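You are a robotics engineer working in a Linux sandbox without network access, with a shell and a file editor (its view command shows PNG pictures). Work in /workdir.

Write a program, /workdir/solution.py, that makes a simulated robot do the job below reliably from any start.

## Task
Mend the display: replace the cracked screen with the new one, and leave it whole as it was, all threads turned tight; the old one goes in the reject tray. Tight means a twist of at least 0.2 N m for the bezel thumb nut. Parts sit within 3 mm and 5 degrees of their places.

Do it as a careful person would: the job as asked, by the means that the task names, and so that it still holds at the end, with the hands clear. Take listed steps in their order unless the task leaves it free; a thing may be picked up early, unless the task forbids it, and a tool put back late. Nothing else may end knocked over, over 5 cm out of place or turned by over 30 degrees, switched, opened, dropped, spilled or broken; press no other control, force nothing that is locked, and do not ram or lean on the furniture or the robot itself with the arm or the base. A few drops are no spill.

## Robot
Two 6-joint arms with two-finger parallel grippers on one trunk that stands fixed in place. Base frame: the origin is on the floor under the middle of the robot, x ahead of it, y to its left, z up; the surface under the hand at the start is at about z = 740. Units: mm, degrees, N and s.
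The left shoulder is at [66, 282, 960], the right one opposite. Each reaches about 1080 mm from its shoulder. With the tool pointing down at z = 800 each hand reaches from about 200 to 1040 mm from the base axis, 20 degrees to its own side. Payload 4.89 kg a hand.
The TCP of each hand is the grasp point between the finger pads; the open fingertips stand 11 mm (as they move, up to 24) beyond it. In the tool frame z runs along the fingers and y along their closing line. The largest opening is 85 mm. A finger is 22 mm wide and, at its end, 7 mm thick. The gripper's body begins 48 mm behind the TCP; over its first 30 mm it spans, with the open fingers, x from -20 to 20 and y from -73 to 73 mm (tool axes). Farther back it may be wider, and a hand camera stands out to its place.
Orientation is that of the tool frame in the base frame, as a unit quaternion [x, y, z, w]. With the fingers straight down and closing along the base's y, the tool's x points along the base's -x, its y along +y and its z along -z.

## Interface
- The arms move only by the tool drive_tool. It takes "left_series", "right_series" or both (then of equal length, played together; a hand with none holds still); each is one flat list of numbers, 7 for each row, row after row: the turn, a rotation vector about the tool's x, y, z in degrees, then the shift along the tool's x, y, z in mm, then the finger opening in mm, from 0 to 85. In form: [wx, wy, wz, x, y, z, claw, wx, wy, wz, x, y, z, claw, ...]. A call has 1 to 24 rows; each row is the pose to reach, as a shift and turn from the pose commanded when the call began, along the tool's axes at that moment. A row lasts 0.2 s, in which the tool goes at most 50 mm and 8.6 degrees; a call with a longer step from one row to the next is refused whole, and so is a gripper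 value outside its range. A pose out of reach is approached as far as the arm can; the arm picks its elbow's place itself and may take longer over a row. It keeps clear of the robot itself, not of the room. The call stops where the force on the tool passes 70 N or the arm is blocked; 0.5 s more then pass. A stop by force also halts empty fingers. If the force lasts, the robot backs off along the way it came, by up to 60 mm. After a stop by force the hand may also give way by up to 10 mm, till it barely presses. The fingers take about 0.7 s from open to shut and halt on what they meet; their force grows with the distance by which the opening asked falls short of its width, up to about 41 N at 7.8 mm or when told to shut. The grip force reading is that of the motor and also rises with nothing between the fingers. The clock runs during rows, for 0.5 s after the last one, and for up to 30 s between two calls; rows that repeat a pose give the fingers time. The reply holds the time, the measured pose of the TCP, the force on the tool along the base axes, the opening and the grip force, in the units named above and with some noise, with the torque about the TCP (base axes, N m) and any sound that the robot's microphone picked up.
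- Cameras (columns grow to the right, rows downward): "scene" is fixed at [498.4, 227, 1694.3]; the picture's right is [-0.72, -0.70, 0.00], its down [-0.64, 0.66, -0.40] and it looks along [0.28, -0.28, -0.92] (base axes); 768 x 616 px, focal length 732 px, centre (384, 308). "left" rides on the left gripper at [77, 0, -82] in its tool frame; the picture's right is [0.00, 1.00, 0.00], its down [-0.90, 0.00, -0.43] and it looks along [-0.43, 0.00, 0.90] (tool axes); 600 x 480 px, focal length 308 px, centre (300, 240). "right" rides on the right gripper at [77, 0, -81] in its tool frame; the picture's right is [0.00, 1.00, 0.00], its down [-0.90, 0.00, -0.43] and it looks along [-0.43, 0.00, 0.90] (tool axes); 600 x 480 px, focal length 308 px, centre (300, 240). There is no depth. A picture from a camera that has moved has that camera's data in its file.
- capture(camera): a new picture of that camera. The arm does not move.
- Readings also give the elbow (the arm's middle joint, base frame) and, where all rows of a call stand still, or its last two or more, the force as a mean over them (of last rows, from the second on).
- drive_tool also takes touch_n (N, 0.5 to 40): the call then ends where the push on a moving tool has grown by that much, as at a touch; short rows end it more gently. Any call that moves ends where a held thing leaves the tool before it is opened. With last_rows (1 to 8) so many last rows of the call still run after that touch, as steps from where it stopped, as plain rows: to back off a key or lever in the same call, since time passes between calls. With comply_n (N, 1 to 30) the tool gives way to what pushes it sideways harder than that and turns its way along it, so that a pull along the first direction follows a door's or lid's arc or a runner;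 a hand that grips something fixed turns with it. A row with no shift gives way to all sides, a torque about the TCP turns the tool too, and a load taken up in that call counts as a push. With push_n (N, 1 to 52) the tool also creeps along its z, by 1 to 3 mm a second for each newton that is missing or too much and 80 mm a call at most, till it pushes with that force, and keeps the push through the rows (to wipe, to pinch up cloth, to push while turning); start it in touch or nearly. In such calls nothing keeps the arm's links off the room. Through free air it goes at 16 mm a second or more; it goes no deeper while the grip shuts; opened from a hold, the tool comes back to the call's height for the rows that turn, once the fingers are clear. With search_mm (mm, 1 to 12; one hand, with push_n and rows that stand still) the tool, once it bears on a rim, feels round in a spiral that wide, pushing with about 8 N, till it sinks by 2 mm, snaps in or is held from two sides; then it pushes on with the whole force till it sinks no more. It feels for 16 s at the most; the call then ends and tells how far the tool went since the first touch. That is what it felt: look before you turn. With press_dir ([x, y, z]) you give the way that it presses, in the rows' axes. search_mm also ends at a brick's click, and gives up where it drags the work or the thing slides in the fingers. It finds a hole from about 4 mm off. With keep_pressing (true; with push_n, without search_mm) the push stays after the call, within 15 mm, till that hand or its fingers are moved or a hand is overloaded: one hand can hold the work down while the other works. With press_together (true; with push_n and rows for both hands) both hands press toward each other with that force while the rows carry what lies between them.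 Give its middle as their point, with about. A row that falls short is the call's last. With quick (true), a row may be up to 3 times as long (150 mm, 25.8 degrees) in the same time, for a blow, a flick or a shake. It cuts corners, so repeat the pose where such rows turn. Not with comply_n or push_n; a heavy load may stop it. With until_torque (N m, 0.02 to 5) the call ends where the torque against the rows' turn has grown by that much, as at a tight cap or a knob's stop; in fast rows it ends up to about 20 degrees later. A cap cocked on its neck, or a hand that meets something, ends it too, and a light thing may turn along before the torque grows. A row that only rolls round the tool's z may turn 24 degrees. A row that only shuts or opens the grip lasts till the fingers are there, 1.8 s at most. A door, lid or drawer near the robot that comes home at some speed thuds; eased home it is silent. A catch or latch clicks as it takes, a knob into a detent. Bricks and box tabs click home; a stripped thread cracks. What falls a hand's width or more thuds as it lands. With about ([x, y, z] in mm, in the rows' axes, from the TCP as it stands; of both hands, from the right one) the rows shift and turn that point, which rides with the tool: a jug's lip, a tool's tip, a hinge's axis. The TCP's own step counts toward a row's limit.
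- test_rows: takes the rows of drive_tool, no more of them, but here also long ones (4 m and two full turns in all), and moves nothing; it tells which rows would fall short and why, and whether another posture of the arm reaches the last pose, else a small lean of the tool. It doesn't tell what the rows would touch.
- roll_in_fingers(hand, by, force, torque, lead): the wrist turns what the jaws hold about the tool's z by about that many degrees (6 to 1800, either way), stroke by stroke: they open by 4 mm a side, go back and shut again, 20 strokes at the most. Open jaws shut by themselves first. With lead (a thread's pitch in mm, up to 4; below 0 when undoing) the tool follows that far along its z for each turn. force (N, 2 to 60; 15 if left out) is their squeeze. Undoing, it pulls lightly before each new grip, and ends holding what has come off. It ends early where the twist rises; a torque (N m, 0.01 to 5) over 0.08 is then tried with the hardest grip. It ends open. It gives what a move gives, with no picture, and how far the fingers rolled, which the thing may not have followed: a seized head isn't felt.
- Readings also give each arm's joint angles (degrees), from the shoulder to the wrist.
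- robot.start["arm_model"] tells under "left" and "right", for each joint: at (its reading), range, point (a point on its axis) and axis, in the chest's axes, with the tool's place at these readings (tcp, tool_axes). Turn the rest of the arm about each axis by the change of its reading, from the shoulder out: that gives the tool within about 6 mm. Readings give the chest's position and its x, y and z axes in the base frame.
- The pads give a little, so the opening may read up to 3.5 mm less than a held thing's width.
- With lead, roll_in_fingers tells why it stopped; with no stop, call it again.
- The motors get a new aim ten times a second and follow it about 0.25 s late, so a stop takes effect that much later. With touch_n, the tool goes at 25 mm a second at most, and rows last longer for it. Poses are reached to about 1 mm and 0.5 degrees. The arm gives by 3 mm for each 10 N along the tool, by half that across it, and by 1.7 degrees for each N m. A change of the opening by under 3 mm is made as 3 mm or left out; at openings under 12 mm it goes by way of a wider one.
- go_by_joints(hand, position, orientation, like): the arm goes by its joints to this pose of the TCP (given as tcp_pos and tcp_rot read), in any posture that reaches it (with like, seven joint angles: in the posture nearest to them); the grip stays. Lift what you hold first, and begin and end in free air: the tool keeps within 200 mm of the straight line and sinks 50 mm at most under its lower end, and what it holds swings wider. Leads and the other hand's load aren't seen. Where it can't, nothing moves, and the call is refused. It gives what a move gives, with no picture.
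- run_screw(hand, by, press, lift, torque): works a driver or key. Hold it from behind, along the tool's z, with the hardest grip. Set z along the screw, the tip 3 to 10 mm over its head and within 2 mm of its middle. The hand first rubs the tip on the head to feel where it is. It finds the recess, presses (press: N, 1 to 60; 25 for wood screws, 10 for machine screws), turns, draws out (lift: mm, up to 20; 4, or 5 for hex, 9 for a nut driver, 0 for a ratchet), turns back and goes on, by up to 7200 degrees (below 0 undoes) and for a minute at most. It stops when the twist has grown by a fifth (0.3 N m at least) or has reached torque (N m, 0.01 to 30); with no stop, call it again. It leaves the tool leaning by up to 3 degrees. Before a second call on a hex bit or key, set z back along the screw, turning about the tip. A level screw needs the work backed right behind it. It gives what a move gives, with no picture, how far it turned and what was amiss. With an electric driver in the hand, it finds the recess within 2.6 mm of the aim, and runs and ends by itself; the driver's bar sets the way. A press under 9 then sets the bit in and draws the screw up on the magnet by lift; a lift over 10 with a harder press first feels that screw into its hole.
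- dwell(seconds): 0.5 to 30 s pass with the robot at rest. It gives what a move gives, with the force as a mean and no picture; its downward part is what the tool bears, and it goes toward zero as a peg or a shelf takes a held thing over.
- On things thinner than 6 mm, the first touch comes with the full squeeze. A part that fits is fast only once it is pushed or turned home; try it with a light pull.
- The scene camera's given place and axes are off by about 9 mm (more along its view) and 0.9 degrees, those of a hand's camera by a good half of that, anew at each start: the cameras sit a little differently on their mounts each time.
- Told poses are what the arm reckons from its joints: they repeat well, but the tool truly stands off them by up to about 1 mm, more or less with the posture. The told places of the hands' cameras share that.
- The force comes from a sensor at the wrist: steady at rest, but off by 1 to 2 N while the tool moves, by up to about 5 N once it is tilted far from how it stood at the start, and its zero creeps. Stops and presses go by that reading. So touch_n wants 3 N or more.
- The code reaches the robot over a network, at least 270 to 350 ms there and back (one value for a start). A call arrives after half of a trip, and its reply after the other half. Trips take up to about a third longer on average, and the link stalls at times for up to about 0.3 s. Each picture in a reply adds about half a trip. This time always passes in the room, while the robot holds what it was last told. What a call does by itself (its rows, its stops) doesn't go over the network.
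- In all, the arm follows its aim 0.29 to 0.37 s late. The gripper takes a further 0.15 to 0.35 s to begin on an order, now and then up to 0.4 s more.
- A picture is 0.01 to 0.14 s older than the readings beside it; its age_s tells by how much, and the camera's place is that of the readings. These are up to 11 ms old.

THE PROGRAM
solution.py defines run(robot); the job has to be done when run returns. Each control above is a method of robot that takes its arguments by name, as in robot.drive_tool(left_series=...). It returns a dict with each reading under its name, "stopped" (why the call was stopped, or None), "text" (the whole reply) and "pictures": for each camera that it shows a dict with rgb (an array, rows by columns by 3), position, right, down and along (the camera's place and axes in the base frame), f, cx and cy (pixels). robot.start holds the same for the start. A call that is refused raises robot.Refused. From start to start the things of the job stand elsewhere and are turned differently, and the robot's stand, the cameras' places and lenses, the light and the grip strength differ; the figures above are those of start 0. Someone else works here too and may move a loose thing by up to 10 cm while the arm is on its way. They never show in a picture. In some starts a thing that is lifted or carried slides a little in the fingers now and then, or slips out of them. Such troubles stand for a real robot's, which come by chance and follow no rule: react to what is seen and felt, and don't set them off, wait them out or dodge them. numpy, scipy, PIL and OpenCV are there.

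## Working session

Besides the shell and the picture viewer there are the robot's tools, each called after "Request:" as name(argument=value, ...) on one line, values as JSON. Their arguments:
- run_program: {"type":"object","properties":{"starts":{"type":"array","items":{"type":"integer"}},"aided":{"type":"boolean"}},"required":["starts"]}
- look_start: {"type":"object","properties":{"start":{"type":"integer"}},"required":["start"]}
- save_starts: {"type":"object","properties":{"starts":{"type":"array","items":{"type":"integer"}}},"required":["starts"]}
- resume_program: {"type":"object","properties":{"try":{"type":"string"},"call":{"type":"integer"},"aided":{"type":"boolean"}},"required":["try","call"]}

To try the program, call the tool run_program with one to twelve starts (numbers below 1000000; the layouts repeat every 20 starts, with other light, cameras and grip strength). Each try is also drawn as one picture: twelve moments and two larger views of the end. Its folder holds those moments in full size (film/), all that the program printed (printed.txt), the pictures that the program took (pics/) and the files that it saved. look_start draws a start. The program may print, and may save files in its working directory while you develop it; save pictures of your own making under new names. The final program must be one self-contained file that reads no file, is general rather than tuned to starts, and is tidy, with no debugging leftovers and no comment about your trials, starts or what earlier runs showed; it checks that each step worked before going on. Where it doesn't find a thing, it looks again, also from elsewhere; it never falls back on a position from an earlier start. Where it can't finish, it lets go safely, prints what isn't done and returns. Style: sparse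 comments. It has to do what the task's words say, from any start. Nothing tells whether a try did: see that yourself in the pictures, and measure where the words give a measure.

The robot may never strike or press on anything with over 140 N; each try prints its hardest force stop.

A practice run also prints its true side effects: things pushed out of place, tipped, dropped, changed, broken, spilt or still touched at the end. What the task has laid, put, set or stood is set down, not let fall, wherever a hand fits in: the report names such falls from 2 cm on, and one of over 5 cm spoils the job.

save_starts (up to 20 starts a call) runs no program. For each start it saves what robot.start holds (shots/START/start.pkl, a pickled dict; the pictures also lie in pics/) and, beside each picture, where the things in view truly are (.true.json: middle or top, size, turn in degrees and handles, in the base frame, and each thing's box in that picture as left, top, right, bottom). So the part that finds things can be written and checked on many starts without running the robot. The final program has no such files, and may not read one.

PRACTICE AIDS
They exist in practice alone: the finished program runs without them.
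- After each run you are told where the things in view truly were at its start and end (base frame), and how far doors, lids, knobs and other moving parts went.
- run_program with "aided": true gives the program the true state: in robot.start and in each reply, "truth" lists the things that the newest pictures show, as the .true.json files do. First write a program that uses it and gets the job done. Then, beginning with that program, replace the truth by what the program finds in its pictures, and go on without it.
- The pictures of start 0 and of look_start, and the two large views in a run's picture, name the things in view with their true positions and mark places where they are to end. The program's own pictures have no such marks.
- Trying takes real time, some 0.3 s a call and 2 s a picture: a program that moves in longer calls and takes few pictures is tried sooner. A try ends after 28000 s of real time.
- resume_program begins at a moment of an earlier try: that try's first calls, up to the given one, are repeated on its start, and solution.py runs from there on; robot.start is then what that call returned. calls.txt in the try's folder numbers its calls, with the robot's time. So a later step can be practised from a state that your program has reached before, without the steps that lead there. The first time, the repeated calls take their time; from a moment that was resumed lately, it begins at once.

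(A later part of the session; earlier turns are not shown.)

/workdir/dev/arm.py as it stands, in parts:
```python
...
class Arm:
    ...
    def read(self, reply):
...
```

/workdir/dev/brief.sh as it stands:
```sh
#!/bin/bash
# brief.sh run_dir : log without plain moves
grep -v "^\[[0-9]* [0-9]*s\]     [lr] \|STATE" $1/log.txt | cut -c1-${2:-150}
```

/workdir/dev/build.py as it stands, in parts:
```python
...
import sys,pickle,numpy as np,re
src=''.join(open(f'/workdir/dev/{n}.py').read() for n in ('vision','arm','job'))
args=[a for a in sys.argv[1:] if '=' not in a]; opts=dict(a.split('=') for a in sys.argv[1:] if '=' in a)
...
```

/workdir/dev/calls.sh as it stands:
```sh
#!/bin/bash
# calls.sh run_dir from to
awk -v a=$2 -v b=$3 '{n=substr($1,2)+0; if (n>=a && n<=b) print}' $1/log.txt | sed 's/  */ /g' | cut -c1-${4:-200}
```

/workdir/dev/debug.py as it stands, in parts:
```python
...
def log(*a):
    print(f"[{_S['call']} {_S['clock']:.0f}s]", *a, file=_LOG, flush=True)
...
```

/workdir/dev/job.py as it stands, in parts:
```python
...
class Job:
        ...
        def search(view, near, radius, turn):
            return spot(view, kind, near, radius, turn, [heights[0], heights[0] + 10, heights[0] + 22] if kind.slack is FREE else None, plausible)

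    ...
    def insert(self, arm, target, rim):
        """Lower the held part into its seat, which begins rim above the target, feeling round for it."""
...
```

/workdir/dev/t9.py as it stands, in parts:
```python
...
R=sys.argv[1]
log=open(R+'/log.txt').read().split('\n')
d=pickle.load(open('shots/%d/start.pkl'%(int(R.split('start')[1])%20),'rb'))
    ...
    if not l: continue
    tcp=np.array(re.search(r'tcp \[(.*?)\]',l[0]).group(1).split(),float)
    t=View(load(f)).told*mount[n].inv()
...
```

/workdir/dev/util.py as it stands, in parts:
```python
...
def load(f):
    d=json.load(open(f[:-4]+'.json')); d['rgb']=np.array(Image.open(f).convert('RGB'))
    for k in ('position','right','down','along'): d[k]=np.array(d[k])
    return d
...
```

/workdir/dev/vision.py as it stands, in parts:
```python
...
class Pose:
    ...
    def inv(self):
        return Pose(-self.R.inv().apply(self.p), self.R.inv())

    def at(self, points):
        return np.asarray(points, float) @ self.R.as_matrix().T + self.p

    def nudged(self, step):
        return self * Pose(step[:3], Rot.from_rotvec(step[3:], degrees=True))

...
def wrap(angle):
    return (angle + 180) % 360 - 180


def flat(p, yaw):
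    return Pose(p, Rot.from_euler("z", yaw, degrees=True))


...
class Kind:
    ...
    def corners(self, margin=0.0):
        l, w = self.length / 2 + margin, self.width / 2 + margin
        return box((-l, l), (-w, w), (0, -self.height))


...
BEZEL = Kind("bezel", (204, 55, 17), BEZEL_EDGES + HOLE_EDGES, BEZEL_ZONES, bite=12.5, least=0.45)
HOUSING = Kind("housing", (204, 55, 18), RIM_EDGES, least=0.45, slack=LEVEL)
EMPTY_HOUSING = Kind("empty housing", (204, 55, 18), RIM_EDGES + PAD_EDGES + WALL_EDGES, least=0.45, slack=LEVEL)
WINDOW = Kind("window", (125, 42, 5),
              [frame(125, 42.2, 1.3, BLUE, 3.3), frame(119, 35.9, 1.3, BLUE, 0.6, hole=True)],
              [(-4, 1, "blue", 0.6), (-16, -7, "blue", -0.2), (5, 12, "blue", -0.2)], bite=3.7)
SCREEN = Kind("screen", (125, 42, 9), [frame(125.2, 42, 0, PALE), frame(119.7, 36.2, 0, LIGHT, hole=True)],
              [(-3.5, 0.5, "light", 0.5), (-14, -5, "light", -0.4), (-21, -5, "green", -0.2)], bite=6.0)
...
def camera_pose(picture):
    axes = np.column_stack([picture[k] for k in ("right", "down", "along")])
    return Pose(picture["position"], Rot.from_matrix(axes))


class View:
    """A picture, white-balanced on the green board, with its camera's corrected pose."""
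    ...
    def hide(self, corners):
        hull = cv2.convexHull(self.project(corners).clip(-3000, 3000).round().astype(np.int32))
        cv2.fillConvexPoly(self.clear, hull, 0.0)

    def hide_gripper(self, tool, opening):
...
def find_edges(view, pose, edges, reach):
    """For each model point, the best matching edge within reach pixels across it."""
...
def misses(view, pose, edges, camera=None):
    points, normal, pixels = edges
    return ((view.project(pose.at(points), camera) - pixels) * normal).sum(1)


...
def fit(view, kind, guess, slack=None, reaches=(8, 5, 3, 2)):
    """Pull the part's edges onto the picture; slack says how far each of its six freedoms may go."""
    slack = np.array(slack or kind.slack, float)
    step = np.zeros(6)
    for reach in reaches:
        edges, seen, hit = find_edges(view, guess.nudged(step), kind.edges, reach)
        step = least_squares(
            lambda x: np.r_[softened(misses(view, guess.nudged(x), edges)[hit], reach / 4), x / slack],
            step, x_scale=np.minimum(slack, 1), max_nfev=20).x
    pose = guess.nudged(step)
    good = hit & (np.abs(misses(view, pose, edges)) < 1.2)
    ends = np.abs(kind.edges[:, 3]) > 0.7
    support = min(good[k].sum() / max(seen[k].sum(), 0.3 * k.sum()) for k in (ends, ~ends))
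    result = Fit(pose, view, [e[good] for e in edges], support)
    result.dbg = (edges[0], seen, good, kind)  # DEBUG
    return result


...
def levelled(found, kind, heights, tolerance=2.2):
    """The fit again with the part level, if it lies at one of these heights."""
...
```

```bash
cd /workdir; dev/calls.sh runs/010_start3 282 304 190 | cut -c1-190; echo; dev/brief.sh runs/010_start9 140 | sed -n '/^\[194/,/^\[251/p' | sed 's/  */ /g'; echo; dev/brief.sh runs/010_start0 140 | sed -n '/^\[192/,/^\[279/p' | sed 's/  */ /g'
```

```text
[282 703s] spot bezel #1 [713.0 76.0 785.3] yaw 90.58 tilt 0.25 sup 0.81 TRUE [713.0, 76.0, 777.0] yaw -90.0 tilt 0 z [769.0, 786.0] 
[282 703s] STEP left start_nut
[282 703s] STATE 12
[283 705s] l 3 claw 85 tcp [713. 83. 835.2] err [-0.2 -0.36 -0.08] h 90.0 tilt 0.0 F [ 0.83 -0.39 -0.24] M [0.07 0.1 0. ] open 85.1 
[284 705s] spot stud #2 None near [713.0 159.4 797.3] yaw 90.13 tilt 0.00
[284 705s] RETRY the stud does not show
[285 708s] l 3 claw 85 tcp [713. 83. 835.2] err [-0.2 -0.36 -0.08] h 90.0 tilt 0.0 F [ 0.85 -0.36 -0.29] M [0.11 0.12 0.01] open 85.1 
[286 708s] spot stud #2 [711.9 160.2 797.3] yaw 90.13 tilt 0.00 sup 1.00 
[287 711s] l 5 claw 85 tcp [632.7 113.7 835.4] err [ 0.02 -0.4 0.12] h 90.0 tilt 0.0 F [ 0.69 -0.21 -0.41] M [0.09 0.19 0. ] open 85.1 
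[288 711s] spot nut #1 [632.9 160.7 769.2] yaw 90.32 tilt 0.00 sup 0.84 TRUE [633.0, 160.0, 760.0] yaw 175.0 tilt 0 z [750.0, 770.0] 
[289 713s] l 4 claw 40 tcp [632.9 160.4 835.2] err [ 0.04 -0.26 -0.08] h 89.9 tilt 0.2 F [ 0.12 -0.15 -0.12] M [0.08 0. 0. ] open 40.3 
[290 715s] l 3 claw 40 tcp [632.7 161. 800.8] err [-0.16 0.34 0.1 ] h 90.0 tilt 0.2 F [ 0.51 -0.28 -0.09] M [ 0.03 -0.03 0.02] open 40.3 
[291 718s] l 8 {'touch_n': 5} claw 40 tcp [633. 161.1 778.7] err [0.14 0.44 0. ] h 90.0 tilt 0.2 F [-0.1 -0.2 0.3] M [ 0.04 -0.01 0.02] open 40.3 
[292 719s] l 3 claw 40 tcp [633. 161.1 778.7] err [0.14 0.44 0. ] h 90.0 tilt 0.2 F [-0.04 -0.2 0.2 ] M [ 0.06 -0.03 0.01] open 40.3 
[293 721s] l 1 claw 0 tcp [633. 161.1 778.7] err [0.14 0.44 0. ] h 90.0 tilt 0.2 F [ 0. -0.19 0.14] M [ 0.05 -0.02 0.01] open 0.0 
[293 721s] RETRY the fingers missed the left nut
[294 722s] l 1 claw 12.0 tcp [633. 161.1 778.7] err [0.14 0.44 0. ] h 90.0 tilt 0.2 F [-0.02 -0.21 0.17] M [ 0.07 -0.05 0.01] open 12.2 
[295 724s] l 4 claw 12.0 tcp [633. 161. 835.7] err [0.14 0.34 0.42] h 90.0 tilt 0.2 F [ 0.11 -0.41 -0.28] M [0.13 0.06 0. ] open 12.2 
[296 726s] l 6 claw 85 tcp [713.1 82.9 835.2] err [-0.1 -0.46 -0.08] h 90.0 tilt 0.1 F [ 0.37 -0.32 0.26] M [-0.1 -0.09 0. ] open 85.1 
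[297 726s] spot stud #1 [711.8 160.0 797.3] yaw 90.13 tilt 0.00 sup 1.00 
[298 729s] l 5 claw 85 tcp [632.7 115.6 835.3] err [-0.16 -0.06 0.02] h 90.0 tilt 0.1 F [-0.01 -0.01 -0.18] M [0.06 0.05 0. ] open 85.1 
[299 729s] spot nut #1 None TRUE [655.0, 244.0, 760.0] yaw 177.0 tilt 0 z [750.0, 770.0] near [632.9 160.7 769.2] yaw 90.32 tilt 0.00 sup 0.84
[300 733s] l 6 claw 85 tcp [632.9 160.9 939.4] err [0.04 0.24 0.12] h 90.0 tilt 0.1 F [-0.25 0.11 0.21] M [ 0.03 -0.04 0. ] open 85.1 
[301 733s] spot nut #2 [655.2 244.6 769.3] yaw 90.32 tilt 0.00 sup 0.79 TRUE [655.0, 244.0, 760.0] yaw 177.0 tilt 0 z [750.0, 770.0] 
[302 736s] l 6 claw 85 tcp [655.5 199.6 834.7] err [ 0.26 -0.03 -0.58] h 90.0 tilt 0.1 F [ 0.41 0.14 -0.49] M [-0.07 -0.02 0.02] open 85.1 
[303 736s] spot nut #1 [655.7 244.2 769.3] yaw 90.32 tilt 0.00 sup 0.84 TRUE [655.0, 244.0, 760.0] yaw 177.0 tilt 0 z [750.0, 770.0] 
[304 738s] l 4 claw 40 tcp [655.6 244.4 835.2] err [-0.09 0.22 -0.08] h 90.0 tilt 0.0 F [ 0.11 0.05 -0.35] M [0.07 0.02 0. ] open 39.7 

[194 456s] STEP right <lambda>
[197 461s] spot empty housing #1 [813.9 74.4 767.8] yaw 90.08 tilt 0.00 sup 0.85 TRUE [813.0, 75.0, 774.0] yaw -90.0 tilt 0 z [750.0, 798
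[199 464s] spot screen #1 [753.4 -185.4 767.8] yaw 89.78 tilt 0.45 sup 1.00 TRUE [753.0, -185.0, 763.0] yaw -90.0 tilt 0 z [759.0, 768.0]
[199 464s] level screen [753.4 -185.0 767.8] yaw 89.79 tilt 0.00 sup 0.97
[208 481s] spot screen #8 [813.1 -102.6 815.4] yaw 269.76 tilt 0.16 sup 0.91 TRUE [813.0, -103.0, 811.0] yaw -90.0 tilt 0 z [806.0, 815.0
[208 481s] level screen [813.1 -102.5 815.0] yaw 269.75 tilt 0.00 sup 0.87
[208 481s] grip [-0.4 -0.09 16.01] [0.07 0.01 0.01]
[210 487s] spot screen #1 [814.0 73.8 814.9] yaw 270.21 tilt 0.36 sup 0.96 TRUE [814.0, 73.0, 810.0] yaw -90.0 tilt 0 z [806.0, 815.0] 
[210 487s] level screen [814.0 73.9 814.4] yaw 270.17 tilt 0.00 sup 0.95
[210 487s] grip [-0.34 -0.09 16.02] [ 0.1 -0.09 0.04]
[213 491s] spot screen #10 [814.6 74.2 795.3] yaw 270.22 tilt 0.48 sup 0.91 TRUE [814.0, 74.0, 791.0] yaw -90.0 tilt 0 z [786.0, 795.0] 
[213 491s] level screen [814.6 74.4 794.6] yaw 270.18 tilt 0.00 sup 0.86
[213 491s] grip [-0.35 -0.09 16.02] [ 0.11 -0.08 0.05]
[215 497s] lowered: above by 13.0
[218 500s] spot screen #63 [815.0 74.1 793.6] yaw 270.20 tilt 0.49 sup 0.84 TRUE [814.0, 74.0, 788.0] yaw -90.0 tilt 0 z [784.0, 793.0] 
[218 500s] level screen [814.9 74.5 792.6] yaw 270.15 tilt 0.00 sup 0.71
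[218 500s] grip [-0.4 -0.11 16.01] [ 0.09 -0.09 0.06]
[220 519s] lowered: above by 12.9
[223 522s] spot screen #1 [815.1 74.3 793.1] yaw 270.13 tilt 0.25 sup 0.91 TRUE [815.0, 74.0, 788.0] yaw -90.0 tilt 0 z [784.0, 793.0] 
[223 522s] level screen [815.1 74.5 792.5] yaw 270.12 tilt 0.00 sup 0.89
[223 522s] grip [-0.39 -0.12 16.01] [ 0.09 -0.09 0.09]
[225 527s] lowered: above by 12.6
[228 530s] spot screen #1 [813.4 74.3 792.7] yaw 270.17 tilt 0.07 sup 0.96 TRUE [813.0, 74.0, 788.0] yaw -90.0 tilt 0 z [783.0, 793.0] 
[228 530s] level screen [813.3 74.5 792.2] yaw 270.13 tilt 0.00 sup 0.91
[228 530s] grip [-0.4 -0.08 16.01] [ 0.11 -0.08 0.09]
[230 535s] lowered: above by 12.4
[233 538s] spot screen #63 [813.9 73.1 792.3] yaw 270.21 tilt 0.38 sup 0.80 TRUE [814.0, 73.0, 788.0] yaw -90.0 tilt 0 z [783.0, 793.0] 
[233 538s] level screen [813.9 73.3 791.8] yaw 270.19 tilt 0.00 sup 0.80
[233 538s] grip [-0.4 -0.05 16.01] [ 0.04 -0.42 0.04]
[235 556s] lowered: above by 13.2
[238 559s] spot screen #63 [814.6 75.0 793.8] yaw 270.16 tilt 0.73 sup 0.84 TRUE [814.0, 75.0, 789.0] yaw -90.0 tilt 0 z [784.0, 794.0] 
[238 559s] level screen [814.5 75.3 792.9] yaw 270.11 tilt 0.00 sup 0.71
[238 559s] grip [-0.38 -0.12 16.01] [ 0.04 -0.39 0.1 ]
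[240 578s] lowered: above by 13.1
[243 581s] spot screen #1 [815.1 74.0 793.2] yaw 270.09 tilt 0.45 sup 0.91 TRUE [815.0, 74.0, 789.0] yaw -90.0 tilt 0 z [784.0, 794.0] 
[243 581s] level screen [815.1 74.2 792.6] yaw 270.08 tilt 0.00 sup 0.90
[243 581s] grip [-0.4 -0.13 16.01] [ 0.06 -0.43 0.11]
[245 588s] lowered: above by -0.2
[250 595s] spot screen #1 [813.8 75.1 776.7] yaw 90.11 tilt 0.62 sup 1.00 TRUE [813.0, 75.0, 772.0] yaw -90.0 tilt 0 z [768.0, 777.0] 
[251 600s] STEP left <lambda>

[192 476s] STEP right <lambda>
[195 481s] spot empty housing #1 [762.1 74.3 767.6] yaw 90.39 tilt 0.00 sup 0.85 TRUE [763.0, 75.0, 774.0] yaw -90.0 tilt 0 z [750.0, 798
[197 484s] spot screen #1 [702.5 -184.6 767.1] yaw 90.14 tilt 0.24 sup 1.00 TRUE [703.0, -185.0, 763.0] yaw -90.0 tilt 0 z [759.0, 768.0]
[197 484s] level screen [702.5 -184.8 767.6] yaw 90.12 tilt 0.00 sup 0.85
[206 502s] spot screen #1 [762.8 -102.1 814.3] yaw 270.19 tilt 0.15 sup 0.93 TRUE [763.0, -103.0, 810.0] yaw -90.0 tilt 0 z [806.0, 815.0
[206 502s] level screen [762.8 -102.1 814.4] yaw 270.19 tilt 0.00 sup 0.93
[206 502s] grip [-0.42 0.08 15.91] [ 0.14 -0.05 -0.1 ]
[208 506s] spot screen #63 [762.4 73.8 814.3] yaw 270.21 tilt 0.13 sup 0.81 TRUE [763.0, 73.0, 810.0] yaw -90.0 tilt 0 z [806.0, 815.0] 
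[208 506s] level screen [762.4 73.8 814.1] yaw 270.19 tilt 0.00 sup 0.81
[208 506s] grip [-0.35 0.06 15.91] [ 0.14 -0.05 -0.1 ]
[211 523s] spot screen #63 [762.2 74.2 794.5] yaw 270.19 tilt 2.38 sup 0.85 TRUE [763.0, 73.0, 790.0] yaw -90.0 tilt 0 z [786.0, 795.0] 
[211 523s] level screen NOT LEVEL
[211 523s] grip [-0.39 0.17 15.89] [ 2.49 -0.37 -0.1 ]
[213 542s] lowered: above by 13.35
[216 545s] spot screen #63 [762.7 74.6 792.6] yaw 270.21 tilt 2.06 sup 0.77 TRUE [763.0, 74.0, 789.0] yaw -90.0 tilt 2 z [783.0, 794.0] 
[216 545s] level screen NOT LEVEL
[216 545s] grip [-0.27 0.09 16.02] [ 0.48 -0.31 -0.14]
[218 564s] lowered: above by 12.79
[221 568s] spot screen #1 [763.3 74.6 792.5] yaw 270.29 tilt 0.03 sup 0.93 TRUE [764.0, 74.0, 788.0] yaw -90.0 tilt 0 z [784.0, 793.0] 
[221 568s] level screen [763.3 74.7 792.4] yaw 270.27 tilt 0.00 sup 0.92
[221 568s] grip [-0.39 0.06 16.02] [ 0.47 -0.15 -0.18]
[223 575s] lowered: above by 0.19
[228 582s] spot screen #1 [761.8 74.7 776.4] yaw 90.26 tilt 0.36 sup 1.00 TRUE [762.0, 74.0, 772.0] yaw -90.0 tilt 0 z [768.0, 777.0] 
[229 586s] STEP left <lambda>
[231 590s] spot housing #1 [762.1 73.6 767.5] yaw 90.08 tilt 0.00 sup 0.88 TRUE [762.0, 74.0, 774.0] yaw -90.0 tilt 0 z [750.0, 798.0] 
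[233 594s] spot window #1 [765.4 325.2 763.0] yaw 89.98 tilt 0.29 sup 1.00 TRUE [765.0, 326.0, 761.0] yaw -90.0 tilt 0 z [759.0, 764.0] 
[233 594s] level window [765.4 325.3 763.5] yaw 90.00 tilt 0.00 sup 1.00
[242 611s] spot window #1 [763.2 251.2 810.0] yaw 89.71 tilt 0.89 sup 0.98 TRUE [763.0, 252.0, 808.0] yaw -90.0 tilt 1 z [805.0, 811.0] 
[242 611s] level window [763.2 251.3 810.5] yaw 89.74 tilt 0.00 sup 0.78
[242 611s] grip [-0.07 -0.29 18.42] [-0.15 0.35 0.02]
[244 615s] spot window #1 [762.0 73.2 810.4] yaw 90.24 tilt 0.68 sup 0.99 TRUE [762.0, 74.0, 809.0] yaw -90.0 tilt 1 z [806.0, 812.0] 
[244 615s] level window [761.9 73.3 810.7] yaw 90.25 tilt 0.00 sup 0.80
[244 615s] grip [-0.18 -0.31 18.42] [-0.17 0.36 0. ]
[247 620s] spot window #1 [762.0 73.2 790.4] yaw 90.22 tilt 0.69 sup 0.98 TRUE [762.0, 74.0, 789.0] yaw -90.0 tilt 1 z [786.0, 792.0] 
[247 620s] level window [761.9 73.3 790.7] yaw 90.23 tilt 0.00 sup 0.79
[247 620s] grip [-0.15 -0.31 18.42] [-0.17 0.36 0.02]
[249 626s] lowered: above by 0.1
[254 632s] spot window #8 [762.4 72.9 781.4] yaw 90.27 tilt 1.99 sup 0.91 TRUE [763.0, 74.0, 779.0] yaw -90.0 tilt 0 z [777.0, 782.0] 
[254 632s] RETRY the window does not lie in its seat
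[256 636s] spot housing #1 [762.3 73.5 767.5] yaw 90.09 tilt 0.00 sup 0.88 TRUE [762.0, 74.0, 774.0] yaw -90.0 tilt 0 z [750.0, 798.0] 
[258 639s] spot window #1 [762.5 72.9 781.0] yaw 90.25 tilt 0.53 sup 1.00 TRUE [763.0, 74.0, 779.0] yaw -90.0 tilt 0 z [777.0, 782.0] 
[258 639s] level window [762.5 73.0 781.5] yaw 90.24 tilt 0.00 sup 1.00
[269 658s] spot window #1 [762.1 73.4 809.7] yaw 90.25 tilt 0.31 sup 0.99 TRUE [763.0, 74.0, 808.0] yaw -90.0 tilt 0 z [806.0, 811.0] 
[269 658s] level window [762.1 73.5 810.2] yaw 90.26 tilt 0.00 sup 0.98
[269 658s] grip [ 0.42 -0.29 18.71] [ 0.01 0.29 -0.01]
[272 663s] spot window #19 [762.4 73.4 790.2] yaw 89.71 tilt 0.27 sup 0.91 TRUE [763.0, 74.0, 789.0] yaw -90.0 tilt 0 z [786.0, 791.0] 
[272 663s] level window [762.4 73.5 790.6] yaw 89.73 tilt 0.00 sup 0.97
[272 663s] grip [ 0.48 -0.29 18.71] [-0.02 0.3 0.01]
[274 671s] lowered: above by -0.2
[279 678s] spot window #1 [762.4 73.2 781.2] yaw 89.76 tilt 0.27 sup 1.00 TRUE [763.0, 74.0, 779.0] yaw -90.0 tilt 0 z [777.0, 782.0] 
```

```bash
cd /workdir; cat dev/t10.py; cat dev/util.py; python - <<'EOF'
from PIL import Image
import glob
fs=[glob.glob(f'runs/010_start{s}/fit_{c:04d}_*')[0] for s,c in ((1,368),(1,355),(0,399),(3,394))if glob.glob(f'runs/010_start{s}/fit_{c:04d}_*')]
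print(fs)
W=Image.new('RGB',(1200,800))
for i,f in enumerate(fs):
    im=Image.open(f); b=(225,230,375,380) if i!=1 else (225,130,375,280)
    W.paste(im.crop(b).resize((400,400),Image.BICUBIC),(i%3*400,i//3*400))
W.save('/tmp/m.png')
EOF
```

```text
import sys,time,pickle; sys.path.insert(0,'dev')
exec(open('dev/vision.py').read()); from util import load,sp
d=pickle.load(open('runs/009_start9/state_08.pkl','rb'))['arms']['right']
import glob
caps=[int(l.split()[0]) for l in open('runs/009_start9/calls.txt') if 'capture' in l]
fs=[f for f in sorted(glob.glob('runs/009_start9/pics/*.png')) if '000_' not in f]
mount=Pose(d['mount'][1],Rot.from_quat(d['mount'][2]))
for k in (171,173,175,177,179,181):
    v=View(load(fs[caps.index(k)]),None,d['fix']); v.hide_gripper(v.told*mount.inv(),85)
    t=time.time(); r=spot(v,SCREEN,flat((867,-163,758),78),150,90,[758.5,768.5,780.5],lambda p:crack_share(v,p)>.025)
    print(k,r and sp(r),time.time()-t)
import json, numpy as np, cv2
from PIL import Image
def load(f):
    d=json.load(open(f[:-4]+'.json')); d['rgb']=np.array(Image.open(f).convert('RGB'))
    for k in ('position','right','down','along'): d[k]=np.array(d[k])
    return d
def draw(view,pose,k=0,sc=2,crop=True,text=None):
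    found,res,good,hit=pose.dbg
    o=sum(len(f[0]) for f in found[:k]); p,n,px,seen,h=found[k]
    im=(255*(np.clip(view.rgb,0,255)/255)**0.7); im=im+(1-view.clear[...,None])*[40,0,40]; im=cv2.resize(im.clip(0,255).astype('uint8'),None,fx=sc,fy=sc,interpolation=cv2.INTER_CUBIC)
    uv=view.project(pose.at(p))
    for i,u in enumerate(uv):
        if seen[i]: cv2.circle(im,tuple(((u+.5)*sc-.5).round().astype(int).tolist()),1 if sc>1 else 0,(255,255,0) if good[o+i] else (255,0,0),-1)
    if crop and seen.any():
        a=((uv[seen].min(0)-15)*sc).clip(0).astype(int); b=((uv[seen].max(0)+15)*sc).astype(int)
        im=np.ascontiguousarray(im[a[1]:b[1],a[0]:b[0]])
    if text: cv2.putText(im,text,(2,12),0,0.42,(255,255,255))
    return im
def sheet(ims,out,W=1800):
    x=y=h=0; pos=[]
    for i in ims:
        if x+i.shape[1]>W: x=0; y+=h; h=0
        pos.append((x,y)); x+=i.shape[1]+4; h=max(h,i.shape[0]+4)
    S=np.zeros((y+h,max(p[0]+i.shape[1] for p,i in zip(pos,ims)),3),'uint8')
    for (x,y),i in zip(pos,ims): S[y:y+i.shape[0],x:x+i.shape[1]]=i
    Image.fromarray(S).save(out)
def sp(p): return f'[{p.p[0]:.1f} {p.p[1]:.1f} {p.p[2]:.1f}] yaw {p.yaw:.2f} tilt {p.tilt:.2f} sup {getattr(p,"support",0):.2f}'
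['runs/010_start1/fit_0368_063.jpg', 'runs/010_start1/fit_0355_061.jpg', 'runs/010_start0/fit_0399_067.jpg', 'runs/010_start3/fit_0394_067.jpg']
```

View /tmp/m.png

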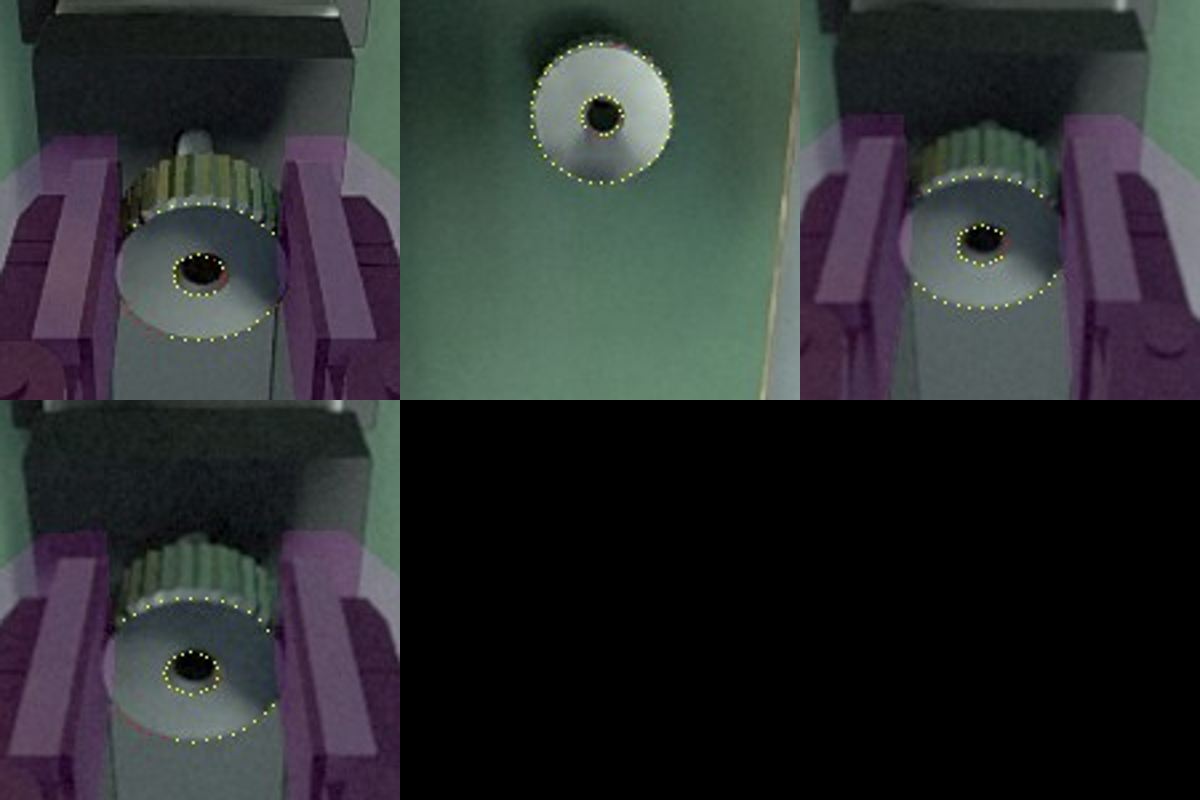

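```bash
cd /workdir; cp dev/vision.py dev/vision_v2.py; cp dev/job.py dev/job_v2.py; cp dev/arm.py dev/arm_v2.py
python - <<'EOF'
s=open('/workdir/dev/vision.py').read()
old=s[s.index("    for reach in reaches:\n        edges, seen, hit"):s.index("    pose = guess.nudged(step)\n    good")]
new='''    for reach in reaches:
        edges, seen, hit = find_edges(view, guess.nudged(step), kind.edges, reach)
        r, *moved = (misses(view, guess.nudged(step + d), edges)[hit] for d in np.eye(7, 6, -1) * 0.01)
        slopes = (np.array(moved) - r) / 0.01
        change = np.zeros(6)
        for _ in range(25):
            weighted = slopes / (1 + ((r + change @ slopes) * 4 / reach) ** 2)
            change = -np.linalg.solve(weighted @ slopes.T + np.diag(slack ** -2), weighted @ r + step / slack ** 2)
        step = step + change
'''
s=s.replace(old,new)
open('/workdir/dev/vision.py','w').write(s)
EOF
cat > dev/off.py <<'EOF'
import sys,time,pickle,glob,re; sys.path.insert(0,'/workdir/dev')
exec(open('/workdir/dev/vision.py').read()); from util import load,sp,draw,sheet
np.set_printoptions(suppress=True,precision=2,linewidth=200)
def un(o): return Pose(o[1],Rot.from_quat(o[2]))
class Run:
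    def __init__(s,d):
        s.d=d; s.st=pickle.load(open(sorted(glob.glob(d+'/state_*.pkl'))[-1],'rb'))['arms']
        caps=[int(l.split()[0]) for l in open(d+'/calls.txt') if 'capture' in l]
        fs=sorted([f for f in glob.glob(d+'/pics/*.png') if '/000_' not in f],key=lambda f:int(f.split('/')[-1].split('_')[0]))
        s.pic=dict(zip(caps[len(caps)-len(fs):],fs)); s.log=[(int(l[1:].split()[0]),re.sub(' +',' ',l)) for l in open(d+'/log.txt') if l[0]=='[']
    def tcp(s,call,a):
        l=[l for c,l in s.log if c<=call and re.match(r'\[\d+ \d+s\] '+a[0]+r' \d+ ',l)][-1]
        return np.array(re.search(r'tcp \[(.*?)\]',l).group(1).split(),float),float(re.search(r'open ([-\d.]+)',l).group(1)),float(re.search(r' h ([-\d.]+)',l).group(1))
    def view(s,call):
        f=s.pic[call]; a='left' if 'left' in f else 'right'; pic=load(f); m=un(s.st[a]['mount'])
        p,o,_=s.tcp(call,a); tool=Pose(p,camera_pose(pic).R*m.R.inv())
        v=View(pic,tool*m,s.st[a]['fix']); v.hide_gripper(tool,o); v.tool=tool; v.arm=a; v.site=un(s.st[a]['site']); return v
def ppose(l):
    m=re.search(r'\[([-\d. ]+)\] yaw ([-\d.]+)',l[8:]); return flat(np.array(m.group(1).split(),float),float(m.group(2)))
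EOF
cat > dev/t11.py <<'EOF'
exec(open('/workdir/dev/off.py').read())
ims=[]
for st in (0,1,2,3,9):
    R=Run(f'runs/010_start{st}'); pocket=None
    for i,(c,l) in enumerate(R.log):
        if 'housing #' in l: pocket=ppose(l); hk=EMPTY_HOUSING if 'empty' in l else HOUSING
        if 'start_nut' in l: break
        if re.search('spot (screen|window|bezel) #',l): last=(c,l)
        if 'lowered' in l and pocket:
            kind={'screen':SCREEN,'window':WINDOW,'bezel':BEZEL}[last[1].split()[3]]
            v=R.view(last[0]); t=time.time(); part=fit(v,kind,ppose(last[1])); t=time.time()-t
            part=levelled(part,kind,[part.p[2]]) 
            v.hide(part.at(kind.corners(1.5)))
            h=fit(v,hk,pocket,(3,3,.001,.001,.001,.1),(5,3,2))
            move=R.tcp(c,v.arm)[0]-v.tool.p
            lg=[x for cc,x in R.log if cc==last[0] and re.search('(level|spot) .*yaw',x)][-1]
            old=ppose(lg).p+move-pocket.p; new=part.p+move-h.p
            print(st,c,kind.name,'above',l.split()[-1],'old',old[:2],'new',new[:2],'dyaw %.2f'%(wrap(2*(part.yaw-pocket.yaw))/2),'sup %.2f %.2f t %.2f'%(part.support,h.support,t))
EOF
python dev/t11.py
```

```text
0 213 screen above 13.35 old [1.2 0.5] new [1.42 0.3 ] dyaw -0.20 sup 0.78 0.30 t 0.04
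0 218 screen above 12.79 old [0.5 0.3] new [0.47 0.09] dyaw -0.18 sup 0.77 0.33 t 0.03
0 223 screen above 0.19 old [-0.6  0.4] new [-0.69  0.21] dyaw -0.10 sup 0.93 0.30 t 0.03
0 249 window above 0.1 old [ 0.  -0.7] new [ 0.08 -0.77] dyaw 0.14 sup 0.78 0.53 t 0.03
0 274 window above -0.2 old [-0.2 -0.1] new [-0.22 -0.52] dyaw -0.36 sup 0.87 0.55 t 0.03
0 299 bezel above 0.5 old [ 0.2 -0.2] new [ 0.24 -0.2 ] dyaw 0.11 sup 0.81 0.00 t 0.04
1 216 screen above -0.0 old [0.  0.1] new [0.17 0.26] dyaw 0.05 sup 0.74 0.30 t 0.04
1 243 window above 4.01 old [0.3 0.5] new [0.44 0.44] dyaw 0.02 sup 0.68 0.57 t 0.03
1 248 window above 0.61 old [-0.5  0.2] new [-0.18  0.2 ] dyaw 0.03 sup 0.78 0.49 t 0.03
1 273 bezel above 0.96 old [ 0.8 -0.2] new [ 0.77 -0.14] dyaw 0.01 sup 0.76 0.00 t 0.04
2 212 screen above 0.74 old [0.4 0.5] new [0.36 0.76] dyaw 0.06 sup 0.88 0.30 t 0.03
2 239 window above 0.6 old [ 0.  -0.5] new [0.16 0.14] dyaw 0.03 sup 0.95 0.57 t 0.04
2 264 bezel above 0.84 old [ 0.2 -0.2] new [ 0.15 -0.19] dyaw 0.09 sup 0.78 0.00 t 0.04
3 215 screen above 0.1 old [-0.1  0.1] new [-0.05  0.44] dyaw 0.24 sup 0.78 0.30 t 0.03
3 242 window above 3.8 old [-0.1 -0.1] new [-0.17  0.6 ] dyaw -0.24 sup 0.80 0.36 t 0.03
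3 247 window above 3.1 old [-0.1  0. ] new [-0.37  0.45] dyaw -0.26 sup 0.95 0.43 t 0.03
3 252 window above -0.4 old [0.2 0.1] new [0.28 0.55] dyaw -0.24 sup 0.92 0.43 t 0.02
3 277 bezel above -0.2 old [ 0.5 -0.2] new [ 0.47 -0.22] dyaw 0.22 sup 0.78 0.00 t 0.03
9 215 screen above 13.0 old [0.7 0. ] new [ 0.75 -0.34] dyaw 0.08 sup 0.78 0.32 t 0.03
9 220 screen above 12.9 old [1.1 0.3] new [1.07 0.15] dyaw 0.05 sup 0.77 0.32 t 0.03
9 225 screen above 12.6 old [-0.4  0.3] new [-0.35  0.13] dyaw 0.00 sup 0.91 0.32 t 0.03
9 230 screen above 12.4 old [ 0.1 -0.7] new [ 0.42 -0.89] dyaw 0.07 sup 0.96 0.32 t 0.03
9 235 screen above 13.2 old [0.5 0.8] new [0.81 0.57] dyaw 0.08 sup 0.79 0.30 t 0.03
9 240 screen above 13.1 old [ 1.2 -0.1] new [ 1.51 -0.55] dyaw -0.09 sup 0.76 0.32 t 0.03
9 245 screen above -0.2 old [-0.4  0.9] new [-0.35  0.38] dyaw -0.05 sup 0.76 0.30 t 0.03
9 271 window above 0.1 old [-0.3 -0.3] new [-0.28 -0.26] dyaw -0.09 sup 0.81 0.55 t 0.03
9 296 bezel above 0.61 old [0.1 0. ] new [ 0.1  -0.01] dyaw -0.13 sup 0.80 0.00 t 0.04
```

```bash
cd /workdir; grep -n -B4 -A2 "LOST" runs/009_start9/log.txt | sed 's/  */ /g' | cut -c1-330 | head -24; cat runs/*/log.txt | grep -o "stopped in row.*" | sed -E 's/row [0-9]+ \((left|right) hand\)//' | cut -c1-90 | sort | uniq -c; cat runs/*/log.txt | grep TEXT | sed -E 's/^\[[0-9]+ [0-9]+s\]//' | cut -c1-150 | sort | uniq -c | sort -rn | head
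```

```text
      2 stopped in : the force on the tool changed by as mu
      3 stopped in : the force on the tool changed by as muc
      1 stopped in : the force on the tool changed by as much
    193 stopped in : the force on the tool changed by as much as was asked; the commanded pose now
     10 stopped in : the torque grew by the amount asked; the commanded pose is now the measured o
     28     TEXT right joints allow a turn about the tool's z of: [10.0, -340.0]
     26     TEXT right joints allow a turn about the tool's z of: [340.0, -10.0]
     18     TEXT right joints allow a turn about the tool's z of: [0.0, -350.0]
     14     TEXT right joints allow a turn about the tool's z of: [30.0, -320.0]
     11     TEXT right joints allow a turn about the tool's z of: [240.0, -110.0]
     10     TEXT right joints allow a turn about the tool's z of: [240.0, -100.0]
     10     TEXT left joints allow a turn about the tool's z of: [90.0, -250.0]
      7     TEXT right joints allow a turn about the tool's z of: [30.0, -310.0]
      7     TEXT right joints allow a turn about the tool's z of: [250.0, -100.0]
      7     TEXT right joints allow a turn about the tool's z of: [190.0, -150.0]
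```

```bash
cd /workdir; cat runs/009_start9/printed.txt | head; dev/calls.sh runs/009_start9 162 171 300 | head -20
```

```text
Trying again: the cracked screen slipped out of the fingers.
Trying again: the right arm was stopped: it fell short.
Trying again: the cracked screen does not show in the fingers.
Trying again: the cracked screen does not show in the fingers.
Trying again: the cracked screen does not show in the fingers.
Giving up: the cracked screen does not show in the fingers.
Stopped: the cracked screen does not show in the fingers. Not done: put the cracked screen in the tray; put the new screen in; put the window back; put the bezel back; put the left nut on; tighten the left nut; put the right nut on; tighten the right nut.
sim 467.1 real 787 calls 205
[162 378s] r 5 {'touch_n': 5} claw 57 tcp [816.7 73.8 792.1] err [ 0.7 -0.26 -0.3 ] h 271.0 tilt 0.1 F [-0.3 -0.5 -0.5] M [ 0.07 -0.03 0. ] open 56.8 
[163 381s] r 1 claw 0 tcp [815.1 73.9 792.4] err [-0.9 -0.16 0. ] h 271.0 tilt 0.2 F [-3.52 -1.12 0.47] M [ 0.08 0.13 -0.01] open 42.5 
[164 382s] r 4 claw 0 tcp [815.1 74.3 798.2] err [-0.9 0.24 -2.2 ] h 271.0 tilt 0.2 F [-3.4 -0.9 -3.1] M [ 0.11 0.13 -0.02] open 42.5 
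[165 384s] r 4 claw 0 tcp [816.8 74. 827.1] err [ 0.8 -0.06 -0.3 ] h 271.0 tilt 0.4 F [ 0. -0.1 -2. ] M [ 0.02 0.01 -0.02] open 42.5 
[166 387s] RETRY the cracked screen slipped out of the fingers
[167 389s] r 1 claw 29.5 tcp [ 867.2 -163.3 827.8] err [ 0.05 -0.09 0.4 ] h 258.5 tilt 0.1 F [-0.89 0.19 -0.51] M [ 0. -0.1 0. ] open 30.0 
[168 391s] r 3 claw 85 tcp [ 867.1 -163.5 885.8] err [-0.18 -0.04 0.32] h 258.5 tilt 0.3 F [-0.4 0. -0.7] M [ 0. -0.06 0. ] open 85.2 
[169 391s] spot tray [867.8 -163.2 776.6] yaw 78.57 tilt 0.23 sup 0.77 TRUE [866.0, -162.0, 763.0] yaw -103.0 tilt 0 z [750.0, 776.0] 
[169 391s] level tray [867.7 -163.2 775.5] yaw 78.64 tilt 0.00 sup 0.77
[170 393s] r 2 claw 85 tcp [ 867. -163.3 871.4] err [-0.19 -0.27 -0.08] h 258.5 tilt 0.3 F [ 0.5 -0.3 -0.5] M [0.04 0.08 0. ] open 85.2 
[171 393s] spot screen None TRUE [854.0, -109.0, 772.0] yaw -102.0 tilt 13 z [754.0, 790.0] near [867.2 -163.0 811.5] yaw 258.55 tilt 0.00
```

```bash
cd /workdir; python - <<'EOF'
import json,glob
for n in range(20):
    t=json.load(open(glob.glob(f'shots/{n}/pics/*scene*.true.json')[0] if glob.glob(f'shots/{n}/pics/*scene*.true.json') else glob.glob(f'shots/{n}/*scene*.true.json')[0]))
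    t=t if isinstance(t,list) else t.get('things',t)
    print(n,[(x['name'][:10],x.get('yaw')) for x in t if 'screen' in x['name'] or 'housing' in x['name']], [x for x in t if 'board' in x['name']][0] if n==0 else '')
EOF
grep -o "stopped in row.*" runs/010_start0/log.txt | head -1
```

```text
0 [('new screen', -90.0), ('cracked sc', -90.0), ('display ho', -90.0)] {'name': 'display work board', 'centre': [803.0, 75.0, 766.0], 'size': [800.0, 320.0, 52.0], 'yaw': -90.0, 'tilt': 0, 'foot_top_z': [740.0, 792.0], 'box': [65, 118, 588, 608]}
1 [('new screen', -90.0), ('cracked sc', -90.0), ('display ho', -90.0)] 
2 [('new screen', -90.0), ('cracked sc', -90.0), ('display ho', -90.0)] 
3 [('new screen', -90.0), ('cracked sc', -90.0), ('display ho', -90.0)] 
4 [('new screen', -90.0), ('cracked sc', -90.0), ('display ho', -90.0)] 
5 [('new screen', -90.0), ('cracked sc', -90.0), ('display ho', -90.0)] 
6 [('new screen', -90.0), ('cracked sc', -90.0)] 
7 [('new screen', -90.0), ('cracked sc', -90.0), ('display ho', -90.0)] 
8 [('new screen', -90.0), ('cracked sc', -90.0), ('display ho', -90.0)] 
9 [('new screen', -90.0), ('cracked sc', -90.0), ('display ho', -90.0)] 
10 [('new screen', -90.0), ('cracked sc', -90.0), ('display ho', -90.0)] 
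11 [('new screen', -90.0), ('cracked sc', -90.0), ('display ho', -90.0)] 
12 [('new screen', -90.0), ('cracked sc', -90.0), ('display ho', -90.0)] 
13 [('new screen', -90.0), ('cracked sc', -90.0), ('display ho', -90.0)] 
14 [('new screen', -90.0), ('cracked sc', -90.0), ('display ho', -90.0)] 
15 [('new screen', -90.0), ('cracked sc', -90.0), ('display ho', -90.0)] 
16 [('new screen', -90.0), ('cracked sc', -90.0), ('display ho', -90.0)] 
17 [('new screen', -90.0), ('cracked sc', -90.0), ('display ho', -90.0)] 
18 [('new screen', -90.0), ('cracked sc', -90.0), ('display ho', -90.0)] 
19 [('new screen', -90.0), ('cracked sc', -90.0), ('display ho', -90.0)] 
stopped in row 8 (left hand): the force on the tool changed by as much as was asked; the commanded pose now li
```

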